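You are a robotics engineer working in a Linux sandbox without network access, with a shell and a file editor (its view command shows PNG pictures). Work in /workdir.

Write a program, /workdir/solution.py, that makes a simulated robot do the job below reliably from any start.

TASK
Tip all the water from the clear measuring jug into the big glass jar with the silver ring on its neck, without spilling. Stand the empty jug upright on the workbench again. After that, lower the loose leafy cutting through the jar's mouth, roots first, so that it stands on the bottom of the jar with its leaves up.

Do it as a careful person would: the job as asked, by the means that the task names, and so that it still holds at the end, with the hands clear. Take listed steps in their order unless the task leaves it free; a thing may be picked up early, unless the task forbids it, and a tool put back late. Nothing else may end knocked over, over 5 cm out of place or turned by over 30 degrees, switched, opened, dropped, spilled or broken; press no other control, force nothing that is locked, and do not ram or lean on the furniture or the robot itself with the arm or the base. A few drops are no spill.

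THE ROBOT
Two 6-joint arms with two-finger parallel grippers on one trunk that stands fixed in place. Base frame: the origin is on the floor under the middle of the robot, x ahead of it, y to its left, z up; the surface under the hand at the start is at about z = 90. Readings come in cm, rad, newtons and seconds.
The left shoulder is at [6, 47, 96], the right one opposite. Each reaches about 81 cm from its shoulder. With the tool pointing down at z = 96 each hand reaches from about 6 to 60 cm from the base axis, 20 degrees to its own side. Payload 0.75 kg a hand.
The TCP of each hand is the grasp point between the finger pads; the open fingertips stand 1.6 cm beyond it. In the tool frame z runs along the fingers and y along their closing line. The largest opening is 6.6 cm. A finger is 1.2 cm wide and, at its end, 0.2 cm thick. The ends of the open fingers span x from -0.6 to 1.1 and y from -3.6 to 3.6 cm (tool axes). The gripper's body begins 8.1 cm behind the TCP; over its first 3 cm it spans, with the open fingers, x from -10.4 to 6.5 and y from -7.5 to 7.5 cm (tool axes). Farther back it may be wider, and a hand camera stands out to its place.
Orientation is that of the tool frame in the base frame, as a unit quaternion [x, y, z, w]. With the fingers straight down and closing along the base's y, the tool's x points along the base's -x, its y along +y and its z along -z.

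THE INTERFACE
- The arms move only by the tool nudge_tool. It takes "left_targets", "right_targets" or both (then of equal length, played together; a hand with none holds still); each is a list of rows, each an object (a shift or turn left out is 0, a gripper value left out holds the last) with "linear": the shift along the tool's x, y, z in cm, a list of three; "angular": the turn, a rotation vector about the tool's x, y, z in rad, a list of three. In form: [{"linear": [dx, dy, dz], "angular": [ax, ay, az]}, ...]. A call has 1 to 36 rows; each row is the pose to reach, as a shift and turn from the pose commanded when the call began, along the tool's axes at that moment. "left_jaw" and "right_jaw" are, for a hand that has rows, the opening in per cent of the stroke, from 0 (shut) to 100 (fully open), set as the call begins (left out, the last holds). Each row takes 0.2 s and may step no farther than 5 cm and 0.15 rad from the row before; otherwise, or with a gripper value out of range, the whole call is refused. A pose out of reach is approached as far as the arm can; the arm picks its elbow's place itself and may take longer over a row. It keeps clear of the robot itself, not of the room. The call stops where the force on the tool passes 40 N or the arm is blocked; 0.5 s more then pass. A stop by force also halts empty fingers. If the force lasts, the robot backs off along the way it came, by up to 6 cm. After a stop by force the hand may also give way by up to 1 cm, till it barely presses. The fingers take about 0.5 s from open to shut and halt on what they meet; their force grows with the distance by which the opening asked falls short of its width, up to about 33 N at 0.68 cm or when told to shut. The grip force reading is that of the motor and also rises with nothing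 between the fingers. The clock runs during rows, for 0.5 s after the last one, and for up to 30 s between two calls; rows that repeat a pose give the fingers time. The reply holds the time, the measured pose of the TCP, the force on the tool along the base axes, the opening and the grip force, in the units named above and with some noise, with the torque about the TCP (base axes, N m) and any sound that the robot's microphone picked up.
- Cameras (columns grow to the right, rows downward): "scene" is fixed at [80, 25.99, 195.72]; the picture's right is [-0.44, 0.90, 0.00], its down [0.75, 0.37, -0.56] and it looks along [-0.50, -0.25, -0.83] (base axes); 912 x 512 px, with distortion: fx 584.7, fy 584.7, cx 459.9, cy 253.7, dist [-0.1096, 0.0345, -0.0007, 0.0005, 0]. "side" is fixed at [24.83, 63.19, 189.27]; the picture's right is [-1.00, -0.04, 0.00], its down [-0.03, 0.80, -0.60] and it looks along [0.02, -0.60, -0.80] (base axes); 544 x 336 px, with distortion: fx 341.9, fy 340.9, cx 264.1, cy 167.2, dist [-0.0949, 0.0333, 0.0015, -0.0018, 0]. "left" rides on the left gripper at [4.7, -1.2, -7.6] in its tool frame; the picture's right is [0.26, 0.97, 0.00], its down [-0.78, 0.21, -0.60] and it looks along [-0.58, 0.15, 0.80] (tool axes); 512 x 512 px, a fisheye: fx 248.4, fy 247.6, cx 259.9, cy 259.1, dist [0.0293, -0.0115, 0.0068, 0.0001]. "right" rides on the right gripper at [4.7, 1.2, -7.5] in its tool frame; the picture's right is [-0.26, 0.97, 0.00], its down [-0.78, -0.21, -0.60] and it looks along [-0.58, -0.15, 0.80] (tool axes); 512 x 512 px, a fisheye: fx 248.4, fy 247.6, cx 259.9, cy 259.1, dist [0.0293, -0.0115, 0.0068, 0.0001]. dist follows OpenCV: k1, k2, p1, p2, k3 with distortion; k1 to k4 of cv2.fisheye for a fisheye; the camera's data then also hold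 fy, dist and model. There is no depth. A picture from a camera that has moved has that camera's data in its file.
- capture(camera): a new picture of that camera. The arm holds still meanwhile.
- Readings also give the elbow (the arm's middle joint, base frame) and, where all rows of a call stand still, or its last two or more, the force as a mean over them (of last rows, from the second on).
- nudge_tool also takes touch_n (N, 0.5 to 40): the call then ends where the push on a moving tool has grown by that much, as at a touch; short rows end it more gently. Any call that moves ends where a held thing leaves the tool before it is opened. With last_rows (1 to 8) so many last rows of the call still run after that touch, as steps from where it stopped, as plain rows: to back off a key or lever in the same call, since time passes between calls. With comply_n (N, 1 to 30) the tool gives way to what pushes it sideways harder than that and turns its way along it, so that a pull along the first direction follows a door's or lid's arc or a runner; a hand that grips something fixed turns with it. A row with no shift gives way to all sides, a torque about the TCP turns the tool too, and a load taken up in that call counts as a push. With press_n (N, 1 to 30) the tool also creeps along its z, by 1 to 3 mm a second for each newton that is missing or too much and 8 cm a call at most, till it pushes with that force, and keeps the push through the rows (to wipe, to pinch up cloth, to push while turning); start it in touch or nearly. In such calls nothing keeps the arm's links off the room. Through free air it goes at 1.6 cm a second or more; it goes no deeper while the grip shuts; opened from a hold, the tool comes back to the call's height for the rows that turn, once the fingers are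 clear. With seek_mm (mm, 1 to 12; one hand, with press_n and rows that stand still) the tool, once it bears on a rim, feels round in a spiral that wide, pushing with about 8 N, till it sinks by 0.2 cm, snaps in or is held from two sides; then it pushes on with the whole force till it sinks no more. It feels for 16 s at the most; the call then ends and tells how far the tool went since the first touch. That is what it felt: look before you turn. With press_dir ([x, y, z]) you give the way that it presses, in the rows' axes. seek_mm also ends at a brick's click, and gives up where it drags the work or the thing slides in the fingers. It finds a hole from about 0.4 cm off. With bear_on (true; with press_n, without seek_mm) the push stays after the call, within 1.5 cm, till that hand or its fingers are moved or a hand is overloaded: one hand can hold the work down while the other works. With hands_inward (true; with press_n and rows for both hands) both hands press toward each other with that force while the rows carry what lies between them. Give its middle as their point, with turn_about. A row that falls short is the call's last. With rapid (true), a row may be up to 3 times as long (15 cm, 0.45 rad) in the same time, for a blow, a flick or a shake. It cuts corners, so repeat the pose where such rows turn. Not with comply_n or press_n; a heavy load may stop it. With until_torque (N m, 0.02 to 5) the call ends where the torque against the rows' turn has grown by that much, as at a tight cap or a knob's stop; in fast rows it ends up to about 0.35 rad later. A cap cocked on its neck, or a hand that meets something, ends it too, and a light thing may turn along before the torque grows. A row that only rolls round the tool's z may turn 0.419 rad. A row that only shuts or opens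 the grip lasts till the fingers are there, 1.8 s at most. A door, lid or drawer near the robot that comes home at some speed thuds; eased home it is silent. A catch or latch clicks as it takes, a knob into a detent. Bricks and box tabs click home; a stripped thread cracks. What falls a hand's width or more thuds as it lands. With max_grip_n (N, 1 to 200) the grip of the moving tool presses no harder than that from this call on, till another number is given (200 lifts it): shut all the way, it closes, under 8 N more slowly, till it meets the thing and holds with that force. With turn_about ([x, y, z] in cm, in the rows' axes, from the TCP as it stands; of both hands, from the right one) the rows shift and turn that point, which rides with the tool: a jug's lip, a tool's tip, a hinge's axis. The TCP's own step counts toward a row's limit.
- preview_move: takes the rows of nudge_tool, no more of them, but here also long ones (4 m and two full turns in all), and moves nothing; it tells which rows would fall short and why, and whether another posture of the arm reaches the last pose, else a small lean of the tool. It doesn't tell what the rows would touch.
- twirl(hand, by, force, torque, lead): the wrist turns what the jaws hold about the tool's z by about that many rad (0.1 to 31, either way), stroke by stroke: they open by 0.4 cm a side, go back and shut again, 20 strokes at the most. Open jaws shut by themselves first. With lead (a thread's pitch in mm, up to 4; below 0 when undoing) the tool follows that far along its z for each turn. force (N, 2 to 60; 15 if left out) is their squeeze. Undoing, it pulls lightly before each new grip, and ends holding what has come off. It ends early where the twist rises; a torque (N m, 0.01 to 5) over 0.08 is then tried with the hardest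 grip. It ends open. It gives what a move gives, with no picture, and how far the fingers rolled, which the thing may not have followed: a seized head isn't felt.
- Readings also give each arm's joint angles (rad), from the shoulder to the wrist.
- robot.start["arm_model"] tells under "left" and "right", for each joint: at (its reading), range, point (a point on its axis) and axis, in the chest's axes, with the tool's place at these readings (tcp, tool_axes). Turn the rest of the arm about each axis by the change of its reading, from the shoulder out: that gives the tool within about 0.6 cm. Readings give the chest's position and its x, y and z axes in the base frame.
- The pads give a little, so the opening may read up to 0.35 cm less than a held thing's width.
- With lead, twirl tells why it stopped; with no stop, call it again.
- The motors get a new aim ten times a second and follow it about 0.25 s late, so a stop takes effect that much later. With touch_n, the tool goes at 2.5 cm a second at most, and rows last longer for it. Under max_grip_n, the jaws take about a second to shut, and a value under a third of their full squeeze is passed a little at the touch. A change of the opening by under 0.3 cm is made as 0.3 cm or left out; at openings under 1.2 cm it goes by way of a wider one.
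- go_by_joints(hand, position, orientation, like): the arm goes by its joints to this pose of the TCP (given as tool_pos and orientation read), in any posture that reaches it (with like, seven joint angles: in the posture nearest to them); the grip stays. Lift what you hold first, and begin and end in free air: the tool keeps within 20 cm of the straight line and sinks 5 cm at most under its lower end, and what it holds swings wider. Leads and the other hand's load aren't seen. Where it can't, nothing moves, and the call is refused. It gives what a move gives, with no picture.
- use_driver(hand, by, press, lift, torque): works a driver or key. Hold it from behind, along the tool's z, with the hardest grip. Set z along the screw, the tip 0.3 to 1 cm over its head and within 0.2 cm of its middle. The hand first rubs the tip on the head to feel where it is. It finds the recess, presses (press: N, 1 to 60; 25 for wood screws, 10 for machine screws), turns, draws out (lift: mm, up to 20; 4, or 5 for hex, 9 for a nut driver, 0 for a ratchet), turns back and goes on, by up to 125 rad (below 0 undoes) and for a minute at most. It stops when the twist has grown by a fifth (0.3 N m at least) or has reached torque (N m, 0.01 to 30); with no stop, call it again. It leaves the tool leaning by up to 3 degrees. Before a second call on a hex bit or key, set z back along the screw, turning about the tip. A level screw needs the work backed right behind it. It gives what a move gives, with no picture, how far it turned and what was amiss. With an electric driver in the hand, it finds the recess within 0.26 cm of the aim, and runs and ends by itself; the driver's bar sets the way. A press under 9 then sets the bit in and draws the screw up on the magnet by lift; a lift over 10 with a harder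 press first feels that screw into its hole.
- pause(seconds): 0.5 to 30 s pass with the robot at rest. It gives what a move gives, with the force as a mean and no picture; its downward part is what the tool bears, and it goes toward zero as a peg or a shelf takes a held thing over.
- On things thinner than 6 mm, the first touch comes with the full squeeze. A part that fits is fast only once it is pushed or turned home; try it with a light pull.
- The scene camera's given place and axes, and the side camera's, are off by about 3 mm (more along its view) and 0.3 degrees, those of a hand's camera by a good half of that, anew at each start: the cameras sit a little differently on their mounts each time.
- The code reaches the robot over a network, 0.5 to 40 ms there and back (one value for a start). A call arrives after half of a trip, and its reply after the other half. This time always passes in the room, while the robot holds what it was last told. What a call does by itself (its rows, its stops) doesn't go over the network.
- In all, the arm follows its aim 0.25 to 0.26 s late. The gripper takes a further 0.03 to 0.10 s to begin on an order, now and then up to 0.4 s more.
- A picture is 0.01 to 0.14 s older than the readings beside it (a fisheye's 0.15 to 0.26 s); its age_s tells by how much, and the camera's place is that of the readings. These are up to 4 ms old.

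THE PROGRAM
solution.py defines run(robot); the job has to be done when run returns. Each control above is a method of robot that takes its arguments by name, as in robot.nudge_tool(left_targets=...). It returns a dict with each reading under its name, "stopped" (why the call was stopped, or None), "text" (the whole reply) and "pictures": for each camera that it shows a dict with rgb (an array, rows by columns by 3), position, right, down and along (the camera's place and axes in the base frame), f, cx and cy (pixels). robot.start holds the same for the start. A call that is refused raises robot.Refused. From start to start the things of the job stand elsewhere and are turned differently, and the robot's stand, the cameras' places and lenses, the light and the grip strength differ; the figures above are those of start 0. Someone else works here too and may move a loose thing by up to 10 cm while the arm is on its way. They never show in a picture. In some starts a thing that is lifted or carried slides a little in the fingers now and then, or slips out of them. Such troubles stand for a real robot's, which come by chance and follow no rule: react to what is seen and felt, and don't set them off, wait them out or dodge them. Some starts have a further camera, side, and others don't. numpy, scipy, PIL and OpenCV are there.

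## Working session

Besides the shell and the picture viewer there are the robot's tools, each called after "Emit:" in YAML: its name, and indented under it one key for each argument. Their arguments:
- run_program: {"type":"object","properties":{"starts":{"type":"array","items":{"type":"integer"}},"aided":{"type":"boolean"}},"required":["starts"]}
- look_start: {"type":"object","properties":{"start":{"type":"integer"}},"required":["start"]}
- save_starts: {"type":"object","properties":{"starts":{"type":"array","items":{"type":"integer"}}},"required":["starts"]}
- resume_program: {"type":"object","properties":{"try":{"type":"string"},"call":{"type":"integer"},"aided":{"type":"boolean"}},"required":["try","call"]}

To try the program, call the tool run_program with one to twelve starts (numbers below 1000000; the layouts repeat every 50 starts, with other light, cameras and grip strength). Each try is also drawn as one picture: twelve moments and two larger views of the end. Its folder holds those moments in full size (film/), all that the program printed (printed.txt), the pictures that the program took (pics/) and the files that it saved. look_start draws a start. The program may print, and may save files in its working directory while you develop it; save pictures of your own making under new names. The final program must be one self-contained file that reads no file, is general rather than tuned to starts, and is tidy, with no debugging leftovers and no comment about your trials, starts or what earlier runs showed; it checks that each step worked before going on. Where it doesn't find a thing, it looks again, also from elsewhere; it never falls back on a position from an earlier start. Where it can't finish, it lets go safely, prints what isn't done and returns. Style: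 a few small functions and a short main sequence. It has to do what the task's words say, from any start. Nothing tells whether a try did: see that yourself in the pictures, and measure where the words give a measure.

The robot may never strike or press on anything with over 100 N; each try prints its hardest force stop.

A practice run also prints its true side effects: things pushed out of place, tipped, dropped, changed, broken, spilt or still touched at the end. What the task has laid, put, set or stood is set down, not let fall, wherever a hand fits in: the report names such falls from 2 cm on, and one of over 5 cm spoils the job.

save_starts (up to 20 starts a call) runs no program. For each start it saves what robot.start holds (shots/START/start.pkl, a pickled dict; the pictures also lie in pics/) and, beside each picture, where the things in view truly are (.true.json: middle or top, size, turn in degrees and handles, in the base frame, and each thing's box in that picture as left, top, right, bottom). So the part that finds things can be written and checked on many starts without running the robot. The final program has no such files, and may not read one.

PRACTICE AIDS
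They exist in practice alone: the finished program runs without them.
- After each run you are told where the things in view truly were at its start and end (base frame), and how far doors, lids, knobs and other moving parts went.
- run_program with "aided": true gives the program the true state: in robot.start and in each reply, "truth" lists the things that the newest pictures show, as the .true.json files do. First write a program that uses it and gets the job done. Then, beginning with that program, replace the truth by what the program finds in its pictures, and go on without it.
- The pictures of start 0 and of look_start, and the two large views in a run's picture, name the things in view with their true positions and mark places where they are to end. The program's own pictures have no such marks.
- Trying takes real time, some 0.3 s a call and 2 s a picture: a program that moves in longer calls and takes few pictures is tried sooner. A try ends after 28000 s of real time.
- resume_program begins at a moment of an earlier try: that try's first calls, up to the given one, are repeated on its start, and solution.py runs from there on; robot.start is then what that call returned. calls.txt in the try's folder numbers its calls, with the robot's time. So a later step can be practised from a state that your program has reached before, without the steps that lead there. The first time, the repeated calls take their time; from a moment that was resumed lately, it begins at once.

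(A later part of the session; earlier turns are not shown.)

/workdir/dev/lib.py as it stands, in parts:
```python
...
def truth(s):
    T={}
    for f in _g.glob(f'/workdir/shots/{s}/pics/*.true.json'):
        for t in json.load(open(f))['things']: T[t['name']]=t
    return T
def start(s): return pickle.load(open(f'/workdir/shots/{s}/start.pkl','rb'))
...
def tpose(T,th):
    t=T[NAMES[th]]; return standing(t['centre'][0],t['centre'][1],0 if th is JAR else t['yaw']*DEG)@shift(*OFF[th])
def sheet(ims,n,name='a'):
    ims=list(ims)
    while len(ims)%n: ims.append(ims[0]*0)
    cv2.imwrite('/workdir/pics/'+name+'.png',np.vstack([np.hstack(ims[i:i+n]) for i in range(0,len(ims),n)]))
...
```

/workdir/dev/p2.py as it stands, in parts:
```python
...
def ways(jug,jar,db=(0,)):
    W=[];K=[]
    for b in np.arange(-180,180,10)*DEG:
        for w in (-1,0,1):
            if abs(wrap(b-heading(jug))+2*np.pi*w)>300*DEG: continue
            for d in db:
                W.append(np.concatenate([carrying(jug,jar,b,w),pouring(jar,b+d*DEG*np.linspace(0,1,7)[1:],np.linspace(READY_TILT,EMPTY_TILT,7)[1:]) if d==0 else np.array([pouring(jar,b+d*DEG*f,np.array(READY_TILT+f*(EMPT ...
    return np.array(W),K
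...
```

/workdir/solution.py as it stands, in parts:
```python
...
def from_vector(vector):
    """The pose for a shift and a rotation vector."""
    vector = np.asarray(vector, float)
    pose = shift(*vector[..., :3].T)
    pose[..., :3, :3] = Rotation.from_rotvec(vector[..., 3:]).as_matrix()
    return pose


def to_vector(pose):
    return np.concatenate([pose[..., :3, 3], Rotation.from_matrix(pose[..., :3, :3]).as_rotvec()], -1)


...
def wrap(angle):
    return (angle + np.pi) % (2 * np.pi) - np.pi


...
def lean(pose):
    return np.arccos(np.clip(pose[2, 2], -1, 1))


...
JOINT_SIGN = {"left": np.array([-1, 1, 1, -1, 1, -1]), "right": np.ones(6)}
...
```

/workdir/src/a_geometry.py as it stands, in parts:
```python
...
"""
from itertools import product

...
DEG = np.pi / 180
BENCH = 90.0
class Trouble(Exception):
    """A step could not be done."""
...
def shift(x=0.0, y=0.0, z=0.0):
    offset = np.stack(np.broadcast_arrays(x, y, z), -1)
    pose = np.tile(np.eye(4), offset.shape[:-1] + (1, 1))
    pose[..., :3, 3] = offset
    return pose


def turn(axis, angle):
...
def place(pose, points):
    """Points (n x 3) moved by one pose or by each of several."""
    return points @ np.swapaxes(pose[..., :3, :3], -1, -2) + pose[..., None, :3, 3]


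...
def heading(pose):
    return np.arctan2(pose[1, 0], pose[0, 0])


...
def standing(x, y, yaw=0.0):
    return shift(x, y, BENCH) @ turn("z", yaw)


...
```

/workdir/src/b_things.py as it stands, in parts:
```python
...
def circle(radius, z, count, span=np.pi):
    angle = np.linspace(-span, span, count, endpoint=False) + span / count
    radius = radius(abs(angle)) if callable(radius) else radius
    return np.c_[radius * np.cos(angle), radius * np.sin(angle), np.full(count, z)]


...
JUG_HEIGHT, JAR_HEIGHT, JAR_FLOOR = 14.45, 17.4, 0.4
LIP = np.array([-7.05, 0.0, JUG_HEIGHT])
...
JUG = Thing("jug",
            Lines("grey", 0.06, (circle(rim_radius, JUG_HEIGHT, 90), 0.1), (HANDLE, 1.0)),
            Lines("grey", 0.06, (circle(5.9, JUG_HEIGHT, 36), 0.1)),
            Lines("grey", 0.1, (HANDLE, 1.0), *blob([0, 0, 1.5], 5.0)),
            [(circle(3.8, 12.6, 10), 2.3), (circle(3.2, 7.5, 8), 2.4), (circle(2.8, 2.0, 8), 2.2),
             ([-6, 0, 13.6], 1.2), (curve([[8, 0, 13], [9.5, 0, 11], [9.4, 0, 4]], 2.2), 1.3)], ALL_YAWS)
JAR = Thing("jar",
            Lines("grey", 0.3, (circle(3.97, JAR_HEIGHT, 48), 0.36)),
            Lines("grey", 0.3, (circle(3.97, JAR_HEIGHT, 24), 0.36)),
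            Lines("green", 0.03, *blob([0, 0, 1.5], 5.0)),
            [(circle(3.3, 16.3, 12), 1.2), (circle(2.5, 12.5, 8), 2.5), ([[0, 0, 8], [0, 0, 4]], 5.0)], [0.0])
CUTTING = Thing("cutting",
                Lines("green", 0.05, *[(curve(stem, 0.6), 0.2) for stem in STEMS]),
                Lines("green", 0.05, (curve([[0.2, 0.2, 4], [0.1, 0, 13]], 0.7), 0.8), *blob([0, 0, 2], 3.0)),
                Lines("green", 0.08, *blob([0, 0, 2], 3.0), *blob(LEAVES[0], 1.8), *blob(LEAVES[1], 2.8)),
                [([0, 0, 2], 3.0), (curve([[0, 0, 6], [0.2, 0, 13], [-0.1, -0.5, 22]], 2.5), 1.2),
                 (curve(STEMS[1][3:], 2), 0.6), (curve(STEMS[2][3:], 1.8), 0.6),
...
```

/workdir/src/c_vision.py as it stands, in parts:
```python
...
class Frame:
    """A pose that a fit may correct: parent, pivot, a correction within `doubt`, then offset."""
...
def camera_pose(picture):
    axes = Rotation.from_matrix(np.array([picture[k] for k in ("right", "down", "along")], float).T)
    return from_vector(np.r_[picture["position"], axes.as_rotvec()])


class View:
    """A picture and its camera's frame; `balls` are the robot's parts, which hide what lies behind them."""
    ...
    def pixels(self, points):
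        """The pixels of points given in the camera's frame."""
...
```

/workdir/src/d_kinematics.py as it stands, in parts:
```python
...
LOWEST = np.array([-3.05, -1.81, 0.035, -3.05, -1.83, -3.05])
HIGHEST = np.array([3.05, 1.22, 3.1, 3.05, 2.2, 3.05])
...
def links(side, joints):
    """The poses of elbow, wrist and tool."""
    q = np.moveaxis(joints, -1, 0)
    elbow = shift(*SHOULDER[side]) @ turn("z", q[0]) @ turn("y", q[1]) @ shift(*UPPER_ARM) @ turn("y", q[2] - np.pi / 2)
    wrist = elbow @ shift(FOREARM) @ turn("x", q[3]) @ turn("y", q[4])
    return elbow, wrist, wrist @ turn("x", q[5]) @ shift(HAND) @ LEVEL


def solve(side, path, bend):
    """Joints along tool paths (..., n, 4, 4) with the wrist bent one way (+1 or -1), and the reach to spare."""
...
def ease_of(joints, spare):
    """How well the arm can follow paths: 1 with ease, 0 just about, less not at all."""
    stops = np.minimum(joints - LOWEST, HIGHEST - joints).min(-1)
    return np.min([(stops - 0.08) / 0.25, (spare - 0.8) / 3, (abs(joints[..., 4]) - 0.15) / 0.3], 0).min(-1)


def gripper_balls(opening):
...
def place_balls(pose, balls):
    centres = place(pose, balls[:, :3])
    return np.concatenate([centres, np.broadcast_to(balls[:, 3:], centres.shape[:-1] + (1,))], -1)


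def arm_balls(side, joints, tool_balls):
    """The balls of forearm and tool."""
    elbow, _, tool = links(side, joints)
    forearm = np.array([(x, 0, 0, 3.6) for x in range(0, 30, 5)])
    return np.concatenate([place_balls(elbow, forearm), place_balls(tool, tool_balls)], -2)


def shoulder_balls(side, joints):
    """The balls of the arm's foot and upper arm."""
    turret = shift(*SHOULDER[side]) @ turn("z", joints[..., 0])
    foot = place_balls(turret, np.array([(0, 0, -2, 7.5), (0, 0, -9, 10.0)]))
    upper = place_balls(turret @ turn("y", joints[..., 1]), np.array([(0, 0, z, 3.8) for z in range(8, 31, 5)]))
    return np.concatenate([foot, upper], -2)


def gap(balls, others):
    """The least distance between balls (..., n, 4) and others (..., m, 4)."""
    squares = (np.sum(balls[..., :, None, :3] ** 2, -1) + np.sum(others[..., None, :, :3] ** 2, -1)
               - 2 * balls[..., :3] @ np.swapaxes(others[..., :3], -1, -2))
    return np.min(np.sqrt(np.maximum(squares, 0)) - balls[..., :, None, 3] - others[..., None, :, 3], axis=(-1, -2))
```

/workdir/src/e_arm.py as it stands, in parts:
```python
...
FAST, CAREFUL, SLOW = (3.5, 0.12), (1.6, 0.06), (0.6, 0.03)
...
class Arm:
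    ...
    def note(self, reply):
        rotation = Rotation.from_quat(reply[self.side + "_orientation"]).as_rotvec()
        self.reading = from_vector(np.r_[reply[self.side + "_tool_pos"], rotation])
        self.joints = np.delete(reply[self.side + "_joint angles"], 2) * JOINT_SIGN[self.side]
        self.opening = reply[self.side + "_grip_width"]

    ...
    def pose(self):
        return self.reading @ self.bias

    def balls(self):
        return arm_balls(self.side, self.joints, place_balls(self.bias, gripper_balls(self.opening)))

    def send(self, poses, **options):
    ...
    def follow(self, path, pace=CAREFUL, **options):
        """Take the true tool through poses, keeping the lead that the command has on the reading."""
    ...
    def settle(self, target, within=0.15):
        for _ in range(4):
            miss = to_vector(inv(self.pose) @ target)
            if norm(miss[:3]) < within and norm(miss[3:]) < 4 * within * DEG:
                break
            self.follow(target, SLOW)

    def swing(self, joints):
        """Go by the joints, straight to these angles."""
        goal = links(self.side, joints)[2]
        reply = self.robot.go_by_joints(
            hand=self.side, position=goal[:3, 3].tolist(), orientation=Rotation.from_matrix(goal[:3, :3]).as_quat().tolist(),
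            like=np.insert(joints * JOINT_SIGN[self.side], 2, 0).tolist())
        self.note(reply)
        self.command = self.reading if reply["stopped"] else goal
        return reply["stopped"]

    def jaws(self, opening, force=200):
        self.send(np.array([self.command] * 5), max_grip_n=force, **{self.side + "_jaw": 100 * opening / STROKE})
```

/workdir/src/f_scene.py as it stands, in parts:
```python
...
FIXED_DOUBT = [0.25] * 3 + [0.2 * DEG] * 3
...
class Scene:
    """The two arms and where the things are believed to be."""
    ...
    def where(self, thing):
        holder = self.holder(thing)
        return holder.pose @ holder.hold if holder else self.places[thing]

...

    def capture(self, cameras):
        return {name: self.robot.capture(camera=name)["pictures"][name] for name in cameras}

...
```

```bash
cd /workdir
python3 - <<'E'
s=open('src/e_arm.py').read()
s=s.replace('''        return arm_balls(self.side, self.joints, place_balls(self.bias, gripper_balls(self.opening)))
''','''        tool = place_balls(self.bias, gripper_balls(self.opening))
        return np.vstack([arm_balls(self.side, self.joints, tool), shoulder_balls(self.side, self.joints)])
''')
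open('src/e_arm.py','w').write(s)
E
cat > src/g_pourplan.py <<'E'
# ---------------------------------------------------------------- planning

APPROACH, LIFT = 7.0, 6.0


class Room:
    """What one arm has to keep clear of. Behind the things the bench may be cluttered."""

    def __init__(self, scene, arm, but=None):
        self.side = arm.side
        self.balls = np.vstack([other.balls() for other in scene.arms.values() if other is not arm]
                               + [place_balls(scene.where(thing), thing.balls) for thing in scene.places
                                  if thing not in (but, arm.held)])
        self.back = max([pose[0, 3] for pose in scene.places.values()], default=35)

    def around(self, balls):
        x, z, radius = balls[..., 0], balls[..., 2], balls[..., 3]
        floor = BENCH + np.clip(x + radius - self.back - 4, 0.5, 4)
        walls = np.min([z - radius - floor, self.back + 20 - x - radius, x - radius, 160 - z], 0).min(-1)
        return np.minimum(gap(balls, self.balls), walls)

    def clearance(self, joints, opening):
        balls = arm_balls(self.side, joints, gripper_balls(opening))
        return np.minimum(self.around(balls), gap(balls[..., 6:, :], shoulder_balls(self.side, joints)))


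def route(room, start, goal, opening):
    """Joints to pass on a short clear way from start to goal."""
    rng, share = np.random.default_rng(0), np.linspace(0, 1, 16)[:, None, None, None]
    ends = room.clearance(np.array([start, goal]), opening)
    for spread, wanted in product((0.0, 0.25, 0.5, 0.9), [5.0]), product((0.5, 0.9), (3.5, 2.0)):
        pass


class Plan:
    def __init__(self, score=-np.inf, side=None, grasp=None, way=None, joints=None, key=None):
        self.score, self.side, self.grasp, self.way, self.joints, self.key = score, side, grasp, way, joints, key
E
cat > src/g_pourplan.py <<'E'
# ---------------------------------------------------------------- planning

APPROACH, LIFT = 7.0, 6.0
Plan = namedtuple("Plan", "score side grasp way joints")
NO_PLAN = Plan(-np.inf, None, None, None, None)


class Room:
    """What one arm has to keep clear of. Behind the things the bench may be cluttered."""

    def __init__(self, scene, side, but=None):
        self.side = side
        self.balls = np.vstack([arm.balls() for arm in scene.arms.values() if arm.side != side]
                               + [place_balls(scene.where(thing), thing.balls) for thing in scene.places if thing is not but])
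        self.back = max([pose[0, 3] for pose in scene.places.values()], default=35)

    def around(self, balls):
        x, z, radius = balls[..., 0], balls[..., 2], balls[..., 3]
        floor = BENCH + np.clip(x + radius - self.back - 4, 0.5, 4)
        walls = np.min([z - radius - floor, self.back + 20 - x - radius, x - radius, 160 - z], 0).min(-1)
        return np.minimum(gap(balls, self.balls), walls)

    def clearance(self, joints, opening):
        balls = arm_balls(self.side, joints, gripper_balls(opening))
        return np.minimum(self.around(balls), gap(balls[..., 6:, :], shoulder_balls(self.side, joints)))


def route(room, start, goal, opening):
    """Joints to pass on a short, clear way; close to its ends, less room will do."""
    rng, share = np.random.default_rng(0), np.linspace(0, 1, 14)[:, None]
    ends = np.array([start, goal])
    tips, least = links(room.side, ends)[2][:, :3, 3], room.clearance(ends, opening) - 0.3
    for wanted, spread in (5, 0), (5, 0.2), (5, 0.4), (5, 0.7), (3.5, 0.4), (3.5, 0.7), (2, 0.4), (2, 0.7):
        vias = start + np.array([[1 / 3], [2 / 3]]) * (goal - start)
        if spread:
            vias = ends + rng.uniform(0, 0.5, (150, 2, 1)) * (ends[::-1] - ends) + rng.normal(0, spread, (150, 2, 6))
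        stops = np.insert(np.clip(vias, LOWEST + 0.1, HIGHEST - 0.1).reshape(-1, 2, 6), [0, 2], ends, 1)
        joints = stops[:, :-1, None] + share * np.diff(stops, axis=1)[:, :, None]
        from_ends = norm(links(room.side, joints)[2][..., None, :3, 3] - tips, axis=-1)
        needed = np.minimum((least + 0.2 * from_ends).min(-1), wanted)
        clear = np.all(room.clearance(joints, opening) >= needed, (1, 2))
        if clear.any():
            stops = min(stops[clear], key=lambda s: norm(np.diff(s, axis=0), axis=1).sum())
            return stops[1:] if spread else stops[-1:]
    raise Trouble(f"no clear way for the {room.side} arm")


def best_plan(scene, side, thing, grasps, ways, free):
    """The best pair of a grasp and a way for the thing, both given as (cost, poses).

    The thing itself has to be clear of the room in the slice `free` of its way. Scores over 0 will do.
    """
    room, best, arm = Room(scene, side, but=thing), NO_PLAN, scene.arms[side]
    cost = np.add.outer([cost for cost, _ in ways], [cost for cost, _ in grasps])
    tools = np.array([way for _, way in ways])[:, None] @ np.array([grasp for _, grasp in grasps])[:, None]
    if not arm.held:
        tools = np.concatenate([tools[:, :, :1] @ shift(z=-APPROACH), tools], 2)
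    for bend in [np.sign(arm.joints[4])] if arm.held else (1, -1):
        joints, spare = solve(side, tools, bend)
        bound = rating(ease_of(joints, spare), cost)
        for w, g in zip(*np.unravel_index(np.argsort(-bound, None)[:400], bound.shape)):
            if bound[w, g] <= best.score:
                break
            load = place_balls(ways[w][1], thing.balls)
            clear = min(room.clearance(joints[w, g], 3.0).min(), room.around(load[free]).min(),
                        gap(load, shoulder_balls(side, joints[w, g, -len(load):])).min())
            score = min(bound[w, g], rating((clear - 0.5) / 2, cost[w, g]))
            if score > best.score:
                best = Plan(score, side, grasps[g][1], ways[w][1], joints[w, g])
    return best


def rating(ease, cost):
    return np.where(ease > 0, np.minimum(ease, 1) * np.exp(-cost), ease)


READY_TILT, EMPTY_TILT = 40 * DEG, 102 * DEG
CARRY_POSES = 14


def handle_grasps():
    """The fingers come from the side, slanted downward, and pinch the flat of the handle's upright bar."""
    return [(abs(slant - 55) / 100, shift(9.5, 0, 8 + slant / 50) @ turn("x", np.pi + way * slant * DEG)
             @ turn("z", flip * np.pi / 2) @ shift(z=0.5))
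            for slant, way, flip in product((35, 45, 55, 65, 75, 85), (1, -1), (1, -1))]


def pouring(jar, bearing, tilt):
    """The jug tipped by `tilt` with its lip over the jar's mouth and its body toward `bearing`."""
    back = np.interp(tilt / DEG, [10, 40, 48], [9.0, 2.0, 0.9])
    above = np.interp(tilt / DEG, [10, 40, 55, 70], [3.0, 3.4, 2.3, 1.8])
    return (standing(*jar[:2, 3], bearing) @ shift(back, 0, JAR_HEIGHT + above)
            @ turn("y", -tilt) @ shift(*-LIP))


def carrying(jug, jar, bearing, twist):
    """The jug's way from the bench round the jar to where tipping begins, as it turns by `twist`."""
    end = pouring(jar, bearing, 10 * DEG)
    polar = [complex(*(pose[:2, 3] - jar[:2, 3])) for pose in (jug, end)]
    share = np.linspace(0, 1, CARRY_POSES - 1)
    spot = polar[0] * (polar[1] / polar[0]) ** share
    height = np.interp(share, [0, 1], [BENCH + LIFT, end[2, 3]])
    across = (shift(jar[0, 3] + spot.real, jar[1, 3] + spot.imag, height)
              @ turn("z", heading(jug) + share * twist) @ turn("y", -10 * DEG * share))
    return np.concatenate([[jug], across])


def pour_ways(jug, jar):
    tilts = np.r_[20, 30, np.linspace(READY_TILT / DEG, EMPTY_TILT / DEG, 7)] * DEG
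    return [(abs(twist) / 15, np.concatenate([carrying(jug, jar, heading(jug) + twist, twist),
                                              pouring(jar, heading(jug) + twist, tilts)]))
            for twist in np.arange(-280, 281, 8) * DEG]


E
sed -i 's/^from itertools import product/from collections import namedtuple\nfrom itertools import product/' src/a_geometry.py
cat > dev/fake.py <<'E'
exec(open('/workdir/dev/lib.py').read())
class Fake:
    def __init__(s,st): s.start=start(st)
def scene_of(s):
    sc=Scene(Fake(s)); T=truth(s)
    for t in (JUG,JAR,CUTTING): sc.places[t]=tpose(T,t)
    return sc
E
cat > dev/p3.py <<'E'
exec(open('/workdir/dev/fake.py').read())
for s in range(30):
    sc=scene_of(s); t=time.time()
    p=best_plan(sc,'left',JUG,handle_grasps(),pour_ways(sc.places[JUG],sc.places[JAR]),slice(1,CARRY_POSES)); t1=time.time()
    try: r=route(Room(sc,'left'),sc.arms['left'].joints,p.joints[0],3.0)
    except Trouble as e: r=[]
    print(s,f'{p.score:.2f} slant {np.arccos(-p.grasp[2,2])/DEG:.0f} camz {p.grasp[2,0]:.1f} bearing {heading(p.way[CARRY_POSES])/DEG:.0f}',p.joints[0],len(r),f'{t1-t:.2f} {time.time()-t1:.2f}', Room(sc,'left').clearance(p.joints[0],3).round(1))
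E
python3 dev/p3.py
```

```text
0 -0.58 slant 35 camz 0.6 bearing -140 [-0.07  0.06  1.69 -0.07  2.   -0.12] 1 0.33 0.01 1.3
1 -0.76 slant 85 camz -1.0 bearing 174 [ 0.23  0.14  2.3  -1.47  1.54  2.44] 1 0.16 0.00 3.5
2 0.81 slant 45 camz -0.7 bearing 59 [-1.07  0.15  1.66  0.63  1.81 -2.2 ] 3 0.12 0.89 2.0
3 0.15 slant 45 camz -0.7 bearing -154 [-1.38  0.12  1.7   0.81  1.36 -1.72] 3 0.13 2.91 2.0
4 0.33 slant 45 camz -0.7 bearing -156 [-0.91  0.01  1.84  0.77  0.88 -1.25] 3 0.13 0.38 2.0
5 0.67 slant 35 camz -0.6 bearing 50 [-1.03  0.15  1.57  0.41  1.88 -2.39] 3 0.15 0.74 1.3
6 0.05 slant 45 camz -0.7 bearing -173 [-1.03  0.37  1.35  0.8   1.35 -1.55] 3 0.13 0.37 2.0
7 0.18 slant 35 camz -0.6 bearing 54 [-1.08  0.25  1.42  0.28  2.01 -2.64] 3 0.17 0.40 1.3
8 -0.02 slant 45 camz -0.7 bearing 42 [-0.92  0.25  1.53  0.22  2.13 -2.83] 3 0.14 0.68 2.0
9 0.88 slant 55 camz -0.8 bearing 59 [ 0.19  0.25  1.64 -0.91  1.6   1.98] 3 0.10 0.39 2.3
10 -1.10 slant 35 camz -0.6 bearing -128 [-0.54 -0.21  1.98 -0.1   0.76  0.17] 3 0.28 0.38 1.3
11 -0.32 slant 35 camz -0.6 bearing 73 [-0.22  0.37  1.24 -0.47  1.93  2.23] 1 0.20 0.00 -0.1
12 -0.19 slant 85 camz -1.0 bearing 172 [ 0.07  0.12  2.33 -1.46  1.55  2.45] 1 0.14 0.00 3.5
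13 0.95 slant 55 camz -0.8 bearing 54 [ 0.15  0.14  1.79 -0.98  1.4   1.89] 3 0.11 0.71 2.3
14 -0.57 slant 35 camz -0.6 bearing 163 [-0.15  0.22  1.47  0.07  2.06 -3.02] 1 0.25 0.00 1.3
15 0.84 slant 45 camz -0.7 bearing 54 [-0.08  0.1   1.73 -0.82  1.16  1.53] 3 0.12 0.42 2.0
16 -0.59 slant 85 camz -1.0 bearing 147 [-0.28 -0.1   2.62 -1.74  1.35  2.53] 3 0.23 1.04 3.5
17 -0.65 slant 35 camz -0.6 bearing 161 [-1.01 -0.06  1.82  0.62  1.36 -1.62] 3 0.66 0.54 1.3
18 -1.33 slant 85 camz -1.0 bearing 64 [-0.4  -0.36  2.87  2.85  0.87 -2.97] 3 0.40 1.00 -2.2
19 0.86 slant 55 camz -0.8 bearing -149 [-0.79  0.62  1.04  0.89  1.86 -1.9 ] 3 0.15 0.39 2.3
20 -0.47 slant 35 camz 0.6 bearing -148 [-0.07  0.19  1.51 -0.16  2.03 -0.28] 1 0.27 0.00 1.3
21 -0.45 slant 65 camz -0.9 bearing 107 [-1.67 -0.31  2.44  0.91  1.74 -2.31] 3 0.34 0.74 0.3
22 0.56 slant 45 camz -0.7 bearing 47 [-0.89  0.44  1.22  0.64  1.94 -2.14] 3 0.12 0.38 2.0
23 0.87 slant 45 camz -0.7 bearing 45 [-0.32  0.05  1.79 -0.8   1.    1.38] 1 0.10 0.00 2.0
24 -0.54 slant 35 camz 0.6 bearing -148 [-0.07  0.17  1.54 -0.15  2.02 -0.27] 1 0.27 0.00 1.3
25 0.44 slant 85 camz -1.0 bearing 92 [-1.36 -0.01  2.51  1.66  1.39 -2.5 ] 3 0.17 0.55 3.5
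26 -0.59 slant 85 camz -1.0 bearing -160 [ 0.16  0.13  2.31 -1.45  1.56  2.45] 1 0.10 0.00 3.5
27 -0.13 slant 35 camz -0.6 bearing 34 [-0.81  0.43  1.15  0.16  2.15 -2.86] 3 0.19 0.38 1.3
28 0.12 slant 35 camz -0.6 bearing -176 [-0.83  0.04  1.71  0.62  1.42 -1.67] 3 0.17 0.37 1.3
29 -1.22 slant 35 camz -0.6 bearing -155 [-1.11  0.68  0.73  0.62  1.75 -1.55] 3 0.19 0.37 -0.8
```

```bash
cd /workdir; cat > dev/p4.py <<'E'
exec(open('/workdir/dev/fake.py').read())
for s in (0,10,18,20,17):
    sc=scene_of(s); room=Room(sc,'left',but=JUG); G=handle_grasps(); W=pour_ways(sc.places[JUG],sc.places[JAR])
    tools=np.array([w for _,w in W])[:,None]@np.array([g for _,g in G])[:,None]; tools=np.concatenate([tools[:,:,:1]@shift(z=-7),tools],2)
    J,sp=solve('left',tools,1); e=ease_of(J,sp); print(s,sc.places[JUG][:2,3],sc.places[JAR][:2,3],(e>0).sum())
    for w,g in list(zip(*np.nonzero(e>0.6)))[::9][:8]:
        load=place_balls(W[w][1],JUG.balls); c=room.clearance(J[w,g],3); a=room.around(load[1:14]); o=gap(load,shoulder_balls('left',J[w,g,1:]))
        print('  ',w,g,round(heading(W[w][1][14])/DEG),f'{e[w,g]:.1f} arm {c.min():.1f}@{c.argmin()} load {a.min():.1f}@{a.argmin()} own {o.min():.1f}@{o.argmin()}')
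E
python3 dev/p4.py
```

```text
0 [28.35 34.2 ] [38.8  9.8] 35
   27 3 28 0.6 arm -16.8@0 load -5.2@12 own 11.3@0
   30 7 52 1.3 arm -16.6@2 load 2.0@12 own 11.3@0
   33 7 76 1.3 arm -16.6@2 load 2.9@11 own 11.3@0
10 [48.72 30.18] [39.8  5.3] 15
   31 0 -160 1.0 arm -3.1@5 load 4.9@0 own 18.5@6
18 [42.14 28.12] [31.1  5.2] 25
   27 3 16 0.7 arm -3.0@0 load 2.2@3 own 26.1@0
20 [33.86 31.92] [36.8  6.1] 50
   26 3 28 0.8 arm -10.4@0 load 2.6@8 own 16.5@0
   30 7 60 1.5 arm -10.0@2 load 5.3@0 own 16.5@0
   33 11 84 1.0 arm -10.0@2 load 5.3@0 own 16.5@0
17 [33.02 33.74] [32.3  4.6] 60
   18 8 161 1.0 arm -1.6@8 load 4.8@0 own 13.2@5
   22 0 -167 2.0 arm -3.9@10 load 3.5@10 own 12.1@4
   25 0 -143 1.6 arm -5.6@10 load 4.8@0 own 11.6@4
   49 3 49 0.6 arm -4.7@8 load 0.4@9 own 15.5@1
```

```bash
cd /workdir; cat >> dev/p4.py <<'E'
    B=arm_balls('left',J[w,g],gripper_balls(3)); print(room.back, gap(B,room.balls).round(1), room.around(B).round(1),gap(B[:,6:],shoulder_balls('left',J[w,g])).round(1),J[w,g,0],sep='\n')
E
python3 dev/p4.py | head -24
```

```text
0 [28.35 34.2 ] [38.8  9.8] 35
   27 3 28 0.6 arm -16.8@0 load -5.2@12 own 11.3@0
   30 7 52 1.3 arm -16.6@2 load 2.0@12 own 11.3@0
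   33 7 76 1.3 arm -16.6@2 load 2.9@11 own 11.3@0
38.8
[27.8 24.6 25.5 24.4 23.3 22.3 21.3 20.3 19.4 18.5 17.6 16.7 15.9 15.1 14.3 12.6 11.1 10.2  9.7  9.7  9.7  9.9  9.9  9.8]
[-13.4 -16.  -16.6 -15.4 -13.9 -12.3 -10.7  -9.1  -7.5  -6.   -4.6  -3.2  -1.9  -0.7   0.4   1.2   2.6   4.3   5.7   6.5   7.3   7.9   8.3   8.6]
[ 5.2  5.8  9.1 10.7 12.2 13.8 15.3 16.8 18.3 19.7 21.1 22.4 23.7 25.  25.7 27.  27.9 28.5 28.7 28.4 27.3 26.4 26.  25.8]
[-0.87 -1.13  2.59  0.64  1.21 -0.99]
10 [48.72 30.18] [39.8  5.3] 15
   31 0 -160 1.0 arm -3.1@5 load 4.9@0 own 18.5@6
48.72349221298848
[12.3  8.7  9.8 11.1 12.5 14.5 16.1 17.1 18.  18.9 19.1 18.2 17.  15.7 14.1 12.4 11.1 10.2  9.6  9.6  9.7  9.8  9.8  9.5]
[ 2.1  6.4  5.5  1.5 -1.6 -3.1 -2.7 -1.2  0.4  1.5  2.1  2.5  2.9  3.5  4.4  5.4  6.7  8.5  9.6  9.6  9.7  9.8  9.8  9.5]
[25.2 26.  27.5 24.7 21.3 19.1 18.1 18.5 20.  22.3 25.  27.3 28.1 28.5 28.7 28.8 28.8 28.9 28.9 28.8 28.8 28.3 27.7 27.4]
[-0.54 -0.21  1.98 -0.1   0.76  0.17]
18 [42.14 28.12] [31.1  5.2] 25
   27 3 16 0.7 arm -3.0@0 load 2.2@3 own 26.1@0
42.139527733499605
[21.5 20.8 21.6 20.8 20.2 19.5 18.9 18.2 17.5 16.9 16.3 15.7 15.2 14.7 14.2 12.5 11.  10.2  9.6  9.6  9.6  9.8  9.8  9.5]
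[-3.   2.7  0.9  3.2  5.3  7.4  7.8  6.7  5.8  4.3  3.   1.9  1.   0.3 -0.1  3.2  7.1 10.2  8.7  7.2  6.   5.2  4.5  4.1]
[20.5 22.1 24.2 26.5 27.5 28.1 28.4 28.6 28.7 28.8 28.9 28.9 28.8 28.6 28.4 28.7 28.8 28.9 28.9 28.8 28.8 28.7 28.6 28.4]
[-0.29 -0.38  2.14  0.1   0.77 -0.17]
20 [33.86 31.92] [36.8  6.1] 50
```

```bash
cd /workdir; python3 - <<'E'
s=open('src/g_pourplan.py').read()
s=s.replace("self.back + 20 - x - radius, x - radius, 160 - z]","self.back + 20 - x - radius, np.hypot(np.maximum(x, 0), balls[..., 1]) - radius - 8, 160 - z]")
open('src/g_pourplan.py','w').write(s)
E
python3 dev/p3.py
```

```text
0 0.89 slant 45 camz -0.7 bearing 76 [-0.87 -1.13  2.59  0.64  1.21 -0.99] 3 0.09 0.78 2.0
1 0.30 slant 85 camz -1.0 bearing -170 [ 0.23  0.14  2.3  -1.47  1.54  2.44] 3 0.07 0.34 3.5
2 0.84 slant 55 camz -0.8 bearing 67 [-1.12  0.24  1.65  0.73  1.89 -2.26] 3 0.08 0.35 2.3
3 -0.73 slant 45 camz -0.7 bearing 62 [-0.64  0.78  0.64 -0.67  2.22  2.09] 3 0.15 0.39 2.0
4 -0.40 slant 65 camz -0.9 bearing 172 [-1.03  0.01  2.11  1.43  0.88 -1.93] 3 0.21 0.77 2.7
5 0.80 slant 75 camz -1.0 bearing 154 [ 0.21 -0.01  2.3  -1.12  1.67  2.36] 1 0.09 0.00 3.1
6 -0.39 slant 65 camz -0.9 bearing 163 [-1.15  0.41  1.53  1.18  1.37 -1.88] 3 0.19 0.43 -0.1
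7 0.78 slant 75 camz -1.0 bearing -178 [ 0.14 -0.3   2.61 -1.31  1.47  2.3 ] 1 0.11 0.00 3.1
8 -0.40 slant 45 camz -0.7 bearing 34 [-0.92  0.25  1.53  0.22  2.13 -2.83] 3 0.17 0.41 2.0
9 0.88 slant 55 camz -0.8 bearing 59 [ 0.19  0.25  1.64 -0.91  1.6   1.98] 3 0.08 0.63 2.3
10 0.41 slant 45 camz -0.7 bearing -176 [-0.52 -0.3   2.17 -0.21  0.5   0.28] 3 0.12 0.37 2.0
11 0.51 slant 55 camz -0.8 bearing 169 [-1.12  0.04  1.92  0.95  1.47 -1.98] 3 0.13 0.43 2.3
12 0.74 slant 85 camz -1.0 bearing 180 [ 0.07  0.12  2.33 -1.46  1.55  2.45] 1 0.11 0.01 3.5
13 0.95 slant 55 camz -0.8 bearing 54 [ 0.15  0.14  1.79 -0.98  1.4   1.89] 3 0.10 0.64 2.3
14 0.90 slant 45 camz -0.7 bearing 75 [ 0.25 -0.94  2.54 -0.46  0.88  0.69] 3 0.11 0.42 2.0
15 0.84 slant 45 camz -0.7 bearing 54 [-0.08  0.1   1.73 -0.82  1.16  1.53] 3 0.12 0.45 2.0
16 -0.60 slant 35 camz -0.6 bearing 35 [-1.19  0.56  0.95  0.28  2.19 -2.65] 3 0.18 0.46 1.3
17 0.82 slant 55 camz -0.8 bearing 161 [-1.21  0.01  1.96  0.97  1.43 -1.96] 3 0.10 0.40 2.3
18 0.80 slant 35 camz -0.6 bearing 64 [-0.29 -0.38  2.14  0.1   0.77 -0.17] 1 0.10 0.01 1.3
19 0.61 slant 55 camz -0.8 bearing 67 [ 0.06  0.63  1.03 -0.89  1.87  1.9 ] 3 0.12 0.40 2.3
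20 0.97 slant 55 camz -0.8 bearing 76 [-1.1  -0.86  2.62  0.99  1.21 -1.57] 3 0.08 0.40 2.3
21 0.95 slant 55 camz -0.8 bearing 75 [-1.57 -0.42  2.39  0.84  1.67 -2.14] 3 0.11 0.54 2.3
22 0.74 slant 85 camz -1.0 bearing 167 [ 0.16  0.42  1.83 -1.25  1.81  2.31] 3 0.10 0.42 3.5
23 0.75 slant 55 camz -0.8 bearing 45 [-0.25  0.04  1.92 -1.08  0.97  1.66] 1 0.13 0.01 2.3
24 0.98 slant 55 camz -0.8 bearing 84 [-1.14 -0.88  2.63  0.98  1.26 -1.57] 3 0.10 0.37 2.3
25 0.86 slant 45 camz -0.7 bearing 52 [-1.06 -0.28  2.15  0.83  1.03 -1.46] 3 0.11 0.41 2.0
26 -0.59 slant 85 camz -1.0 bearing -160 [ 0.16  0.13  2.31 -1.45  1.56  2.45] 3 0.10 0.57 3.5
27 0.74 slant 65 camz -0.9 bearing 154 [-0.08 -0.66  2.67 -1.36  0.87  1.8 ] 3 0.15 0.45 2.7
28 0.62 slant 55 camz -0.8 bearing 176 [-1.01  0.11  1.83  0.94  1.49 -1.97] 3 0.15 0.65 2.3
29 -1.30 slant 35 camz -0.6 bearing -163 [-1.11  0.68  0.73  0.62  1.75 -1.55] 3 0.24 0.87 -0.8
```

```bash
cd /workdir; cat > dev/t8.py <<'E'
exec(open('/workdir/dev/fake.py').read())
ims=[]
for s,c in ((18,'scene'),(3,'scene')):
    sc=scene_of(s); p=sc.robot.start['pictures'][c]; v=View(p,Frame(camera_pose(p),FIXED_DOUBT),np.zeros((0,4))); im=np.ascontiguousarray(p['rgb'][...,::-1])
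    for x in (-30,-20,-10,0,10):
        P=np.array([[x,0,z] for z in range(83,150,3)],float)
        for u in v.pixels(place(inv(v.frame.pose()),P)): cv2.circle(im,tuple(u.round().astype(int)),1,(0,0,255) if x else (0,255,0),-1)
    for a in sc.arms.values():
        B=place_balls(inv(v.frame.pose()),a.balls())
        for u,b in zip(v.pixels(B[:,:3]),B): cv2.circle(im,tuple(u.round().astype(int)),int(b[3]*v.focal[0]/b[2]),(255,200,0),1)
    ims.append(im)
sheet(ims,1)
E
python3 dev/t8.py
```

```text
(no output)
```

View /workdir/pics/a.png

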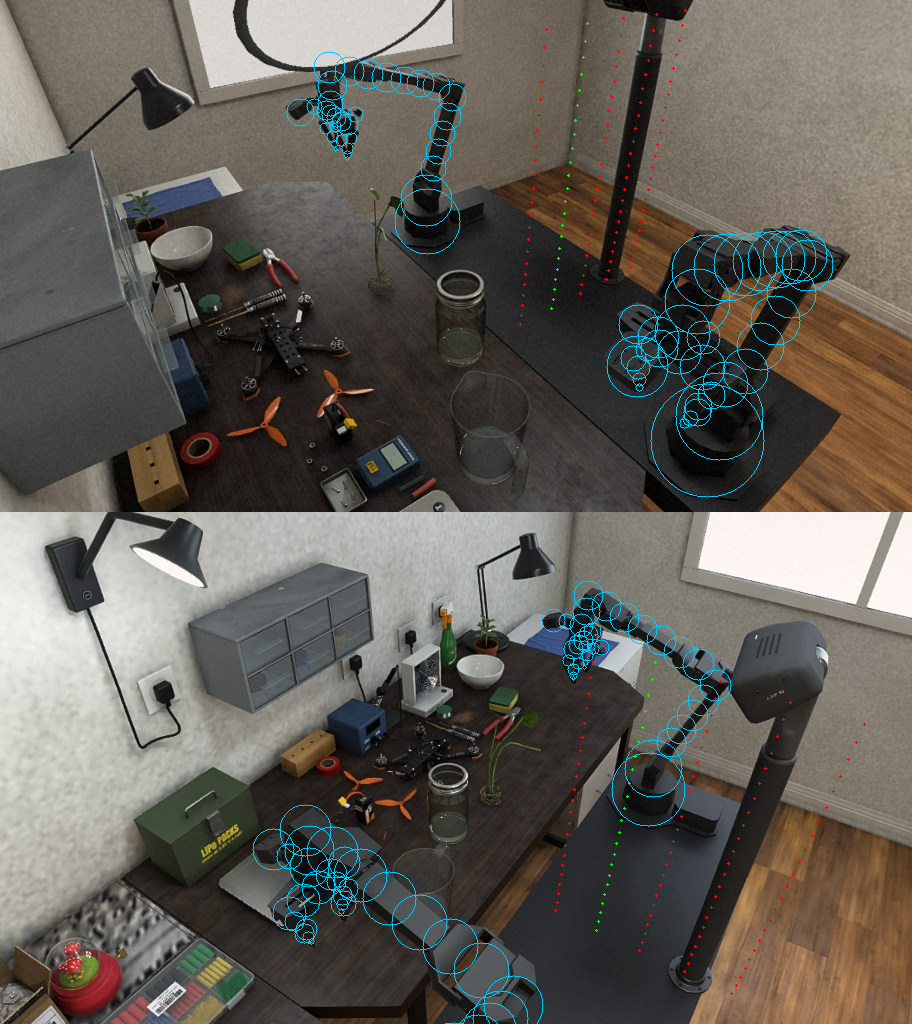

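```bash
cd /workdir; python3 - <<'E'
s=open('src/g_pourplan.py').read()
s=s.replace("self.back + 20 - x - radius, np.hypot(np.maximum(x, 0), balls[..., 1]) - radius - 8, 160 - z]","self.back + 20 - x - radius, 155 - z - radius]")
open('src/g_pourplan.py','w').write(s)

s=open('src/e_arm.py').read()
i=s.index('    def swing'); j=s.index('    def jaws')
s=s[:i]+'''    def swing(self, goal):
        """Go by the joints, straight to these angles; short steps keep the way close to the planned one."""
        for joints in np.linspace(self.joints, goal, int(np.max(abs(goal - self.joints)) / 0.9) + 2)[1:]:
            pose = links(self.side, joints)[2]
            reply = self.robot.go_by_joints(
                hand=self.side, position=pose[:3, 3].tolist(),
                orientation=Rotation.from_matrix(pose[:3, :3]).as_quat().tolist(),
                like=np.insert(joints * JOINT_SIGN[self.side], 2, 0).tolist())
            self.note(reply)
            self.command = self.reading if reply["stopped"] else pose
            if reply["stopped"]:
                raise Trouble(f"the {self.side} arm met something on its way")

'''+s[j:]
open('src/e_arm.py','w').write(s)

s=open('src/f_scene.py').read()
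s=s.replace('''    def capture(self''','''    def travel(self, arm, goal):
        for joints in route(Room(self, arm.side), arm.joints, goal, arm.opening):
            arm.swing(joints)

    def capture(self''')
open('src/f_scene.py','w').write(s)
E
python3 dev/p3.py | awk '{print $1,$2,$4,$8}' | tr '\n' ';'
cat > dev/dbg.py <<'E'


# ---- debugging harness
import pickle, time
np.set_printoptions(precision=2, suppress=True, linewidth=200)
NAMES = {JUG: 'measuring jug', JAR: 'big mason jar', CUTTING: 'pothos cutting'}
OFF = {JUG: (-1.5, 0, 0), JAR: (0, 0, 0), CUTTING: (4.5, 2, 0)}
MID = {JUG: 7.22, JAR: 8.7, CUTTING: 13.9}
def tpose(T, th, prior=None):
    t = T[NAMES[th]]
    if prior is None: return standing(t['centre'][0], t['centre'][1], 0 if th is JAR else t['yaw'] * DEG) @ shift(*OFF[th])
    c = -np.array(OFF[th], float) + [0, 0, MID[th]]
    def res(v):
        p = prior @ from_vector(v); r = list((place(p, c[None])[0] - t['centre']) / .03) + [(lean(p) / DEG - t['tilt']) / .4] + list(v[3:] / DEG / 15)
        if t['tilt'] < 60 and th is not JAR: r.append(wrap(heading(p) - t['yaw'] * DEG) / DEG / .5)
        if th is JUG: r += list((place(p, np.array([[9.6, 0, 8.0]]))[0] - t['handles'][0]) / .05)
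        return r
    return prior @ from_vector(least_squares(res, np.full(6, 1e-3)).x)
def vec(p): v = to_vector(p); return np.r_[v[:3], v[3:] / DEG]
class Spy:
    def __init__(s, robot):
        s.r = robot; s.start = robot.start; s.Refused = robot.Refused; s.T = {}; s.n = 0; s.t = 0; s.last = robot.start; s.see(robot.start); s.shots = {}; s.snaps = []; s.log = []
        for c, p in robot.start['pictures'].items(): p['id'] = (c, 0); s.shots[c] = 0
    def see(s, r):
        for t in r.get('truth', []): s.T[t['name']] = t
        s.t = r.get('t', s.t)
        if 't' in r: s.last = r
    def tell(s, th):
        t = s.T.get(NAMES[th]); return t and (t['centre'], t['yaw'], t['tilt'], t['foot_top_z'][0])
    def snap(s, tag, sc, pictures):
        s.snaps.append(dict(tag=tag, n=s.n, pics={c: p['id'] for c, p in pictures.items()}, T={k: v for k, v in s.T.items() if k in NAMES.values()},
            places={t.name: p for t, p in sc.places.items()},
            arms={k: dict({f: getattr(a, f) for f in ('reading', 'joints', 'opening', 'bias', 'hold', 'mount', 'command')}, held=a.held and a.held.name) for k, a in sc.arms.items()}))
        pickle.dump(s.snaps, open('snaps.pkl', 'wb')); pickle.dump(s.log, open('log.pkl', 'wb'))
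    def __getattr__(s, k):
        def f(**a):
            s.n += 1; r = getattr(s.r, k)(**a); s.see(r)
            for c, p in r.get('pictures', {}).items(): s.shots[c] = s.shots.get(c, 0) + 1; p['id'] = (c, s.shots[c])
            s.log.append((k, a, {x: y for x, y in r.items() if x not in ('pictures', 'truth', 'text')}))
            extra = [l for l in r['text'].split('\n') if not l.startswith(('left_', 'right_', 't:', 'chest', 'left joints allow', 'right joints allow', 'taken', 'stops so far'))]
            if extra: print('   call', s.n, k, extra)
            return r
        return f
def sup(sights): return ' '.join(f'{t.name}/{c}:{s.support:.2f}*{s.shown:.1f}' for (t, c), s in sights.items())
E
cat > dev/e4.py <<'E'
def run(robot):
    robot=Spy(robot); sc=Scene(robot); L=sc.arms['left']; R=sc.arms['right']
    for th in NAMES: sc.places[th]=tpose(robot.T,th)
    def look(tag,cams=('scene',)):
        pics=sc.capture(cams); robot.snap(tag,sc,pics)
        if L.held:
            p=tpose(robot.T,JUG,sc.where(JUG)); print('      jug true vs belief',vec(inv(sc.where(JUG))@p)); L.hold=inv(L.pose)@p
            print(robot.n,tag,'tool in jug vs plan',vec(inv(plan.grasp)@inv(L.hold)),'w',L.opening,'lag',L.command[:3,3]-L.reading[:3,3],'lip',place(p,LIP[None])[0]-sc.places[JAR][:3,3],robot.tell(JUG))
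        else:
            for th in NAMES: sc.places[th]=tpose(robot.T,th)
            print(robot.n,tag,robot.tell(JUG),robot.tell(JAR))
    L.jaws(3.0)
    for _ in range(3):
        plan=best_plan(sc,'left',JUG,handle_grasps(),pour_ways(sc.places[JUG],sc.places[JAR]),slice(1,CARRY_POSES)); print('plan',plan.score,'slant',np.arccos(-plan.grasp[2,2])/DEG)
        sc.travel(L,plan.joints[0]); look('pre',('scene','side','left'))
        if norm(sc.places[JUG][:3,3]-plan.way[0][:3,3])<1: break
    g=plan.grasp; jug=sc.places[JUG]
    L.follow(jug@g@shift(z=-3.5)); L.settle(jug@g@shift(z=-3.5),.25); look('pre2',('left',))
    L.follow(jug@g); print(' miss',vec(inv(jug@g)@L.pose)); look('at',('left',))
    L.jaws(0); L.held,L.hold=JUG,inv(L.pose)@sc.places[JUG]; look('shut',('scene','left'))
    L.follow(plan.way[1]@inv(L.hold)); look('up',('scene','side','left'))
    L.follow(plan.way[2:CARRY_POSES+2]@inv(L.hold)); look('near',('scene','side'))
    b=heading(plan.way[CARRY_POSES]); t0=30
    # observer
    tgt=sc.places[JAR][:3,3]+[0,0,19]; room=Room(sc,'right'); best=None
    later=arm_balls('left',plan.joints[CARRY_POSES:],gripper_balls(1)).reshape(-1,4); room.balls=np.vstack([room.balls,later])
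    for az,el,fl,bend in product(np.arange(-180,180,15)*DEG,(25*DEG,40*DEG),(0,np.pi),(1,-1)):
        p=shift(*tgt)@turn('z',az)@turn('y',np.pi/2+el)@shift(z=-18)@turn('z',fl); J,sp=solve('right',p[None],bend)
        e=min(ease_of(J,sp),(room.clearance(J,6.6).min()-3)/2,1)-abs(wrap(az-np.pi/2))/5
        if best is None or e>best[0]: best=(e,J[0],az/DEG,el/DEG,fl)
    print('observer',best); sc.travel(R,best[1])
    for t in (40,52,62,70,78,86,94,102):
        path=pouring(sc.places[JAR],b,np.linspace(t0,t,4)[1:]*DEG)@inv(L.hold); t0=t
        L.follow(path,(.5,.015) if t>45 else CAREFUL); look(f'tilt{t}',('right','scene','side') if t in (40,70,102) else ('right',))
    robot.pause(seconds=3); look('drained',('right','left'))
    L.follow(plan.way[-1:0:-1]@inv(L.hold)); look('above',('scene',))
    L.follow(shift(z=1)@jug@inv(L.hold)); L.settle(shift(z=1)@jug@inv(L.hold),.25); look('low',('scene',)); L.follow(shift(z=-.3)@jug@inv(L.hold),SLOW); look('down')
    L.held=None; L.jaws(3); L.follow(L.pose@shift(z=-7)); look('left',('scene','left'))
E
cat src/*.py dev/dbg.py dev/e4.py > solution.py
```

```text
0 0.89 45 76;1 0.30 85 -170;2 0.95 55 179;3 0.89 55 -162;4 0.94 55 -148;5 1.00 55 170;6 0.64 45 -149;7 0.88 45 -154;8 1.00 55 -158;9 0.88 55 59;10 0.80 35 -144;11 0.82 55 -159;12 0.74 85 180;13 0.95 55 54;14 0.90 45 75;15 0.84 45 54;16 0.76 45 -165;17 0.90 55 -151;18 0.80 35 64;19 0.86 55 -149;20 0.97 55 76;21 0.95 55 75;22 0.87 45 -161;23 0.87 45 45;24 0.98 55 84;25 0.97 55 68;26 -0.59 85 -160;27 1.00 55 -150;28 0.89 55 -144;29 -1.22 35 -155;
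```

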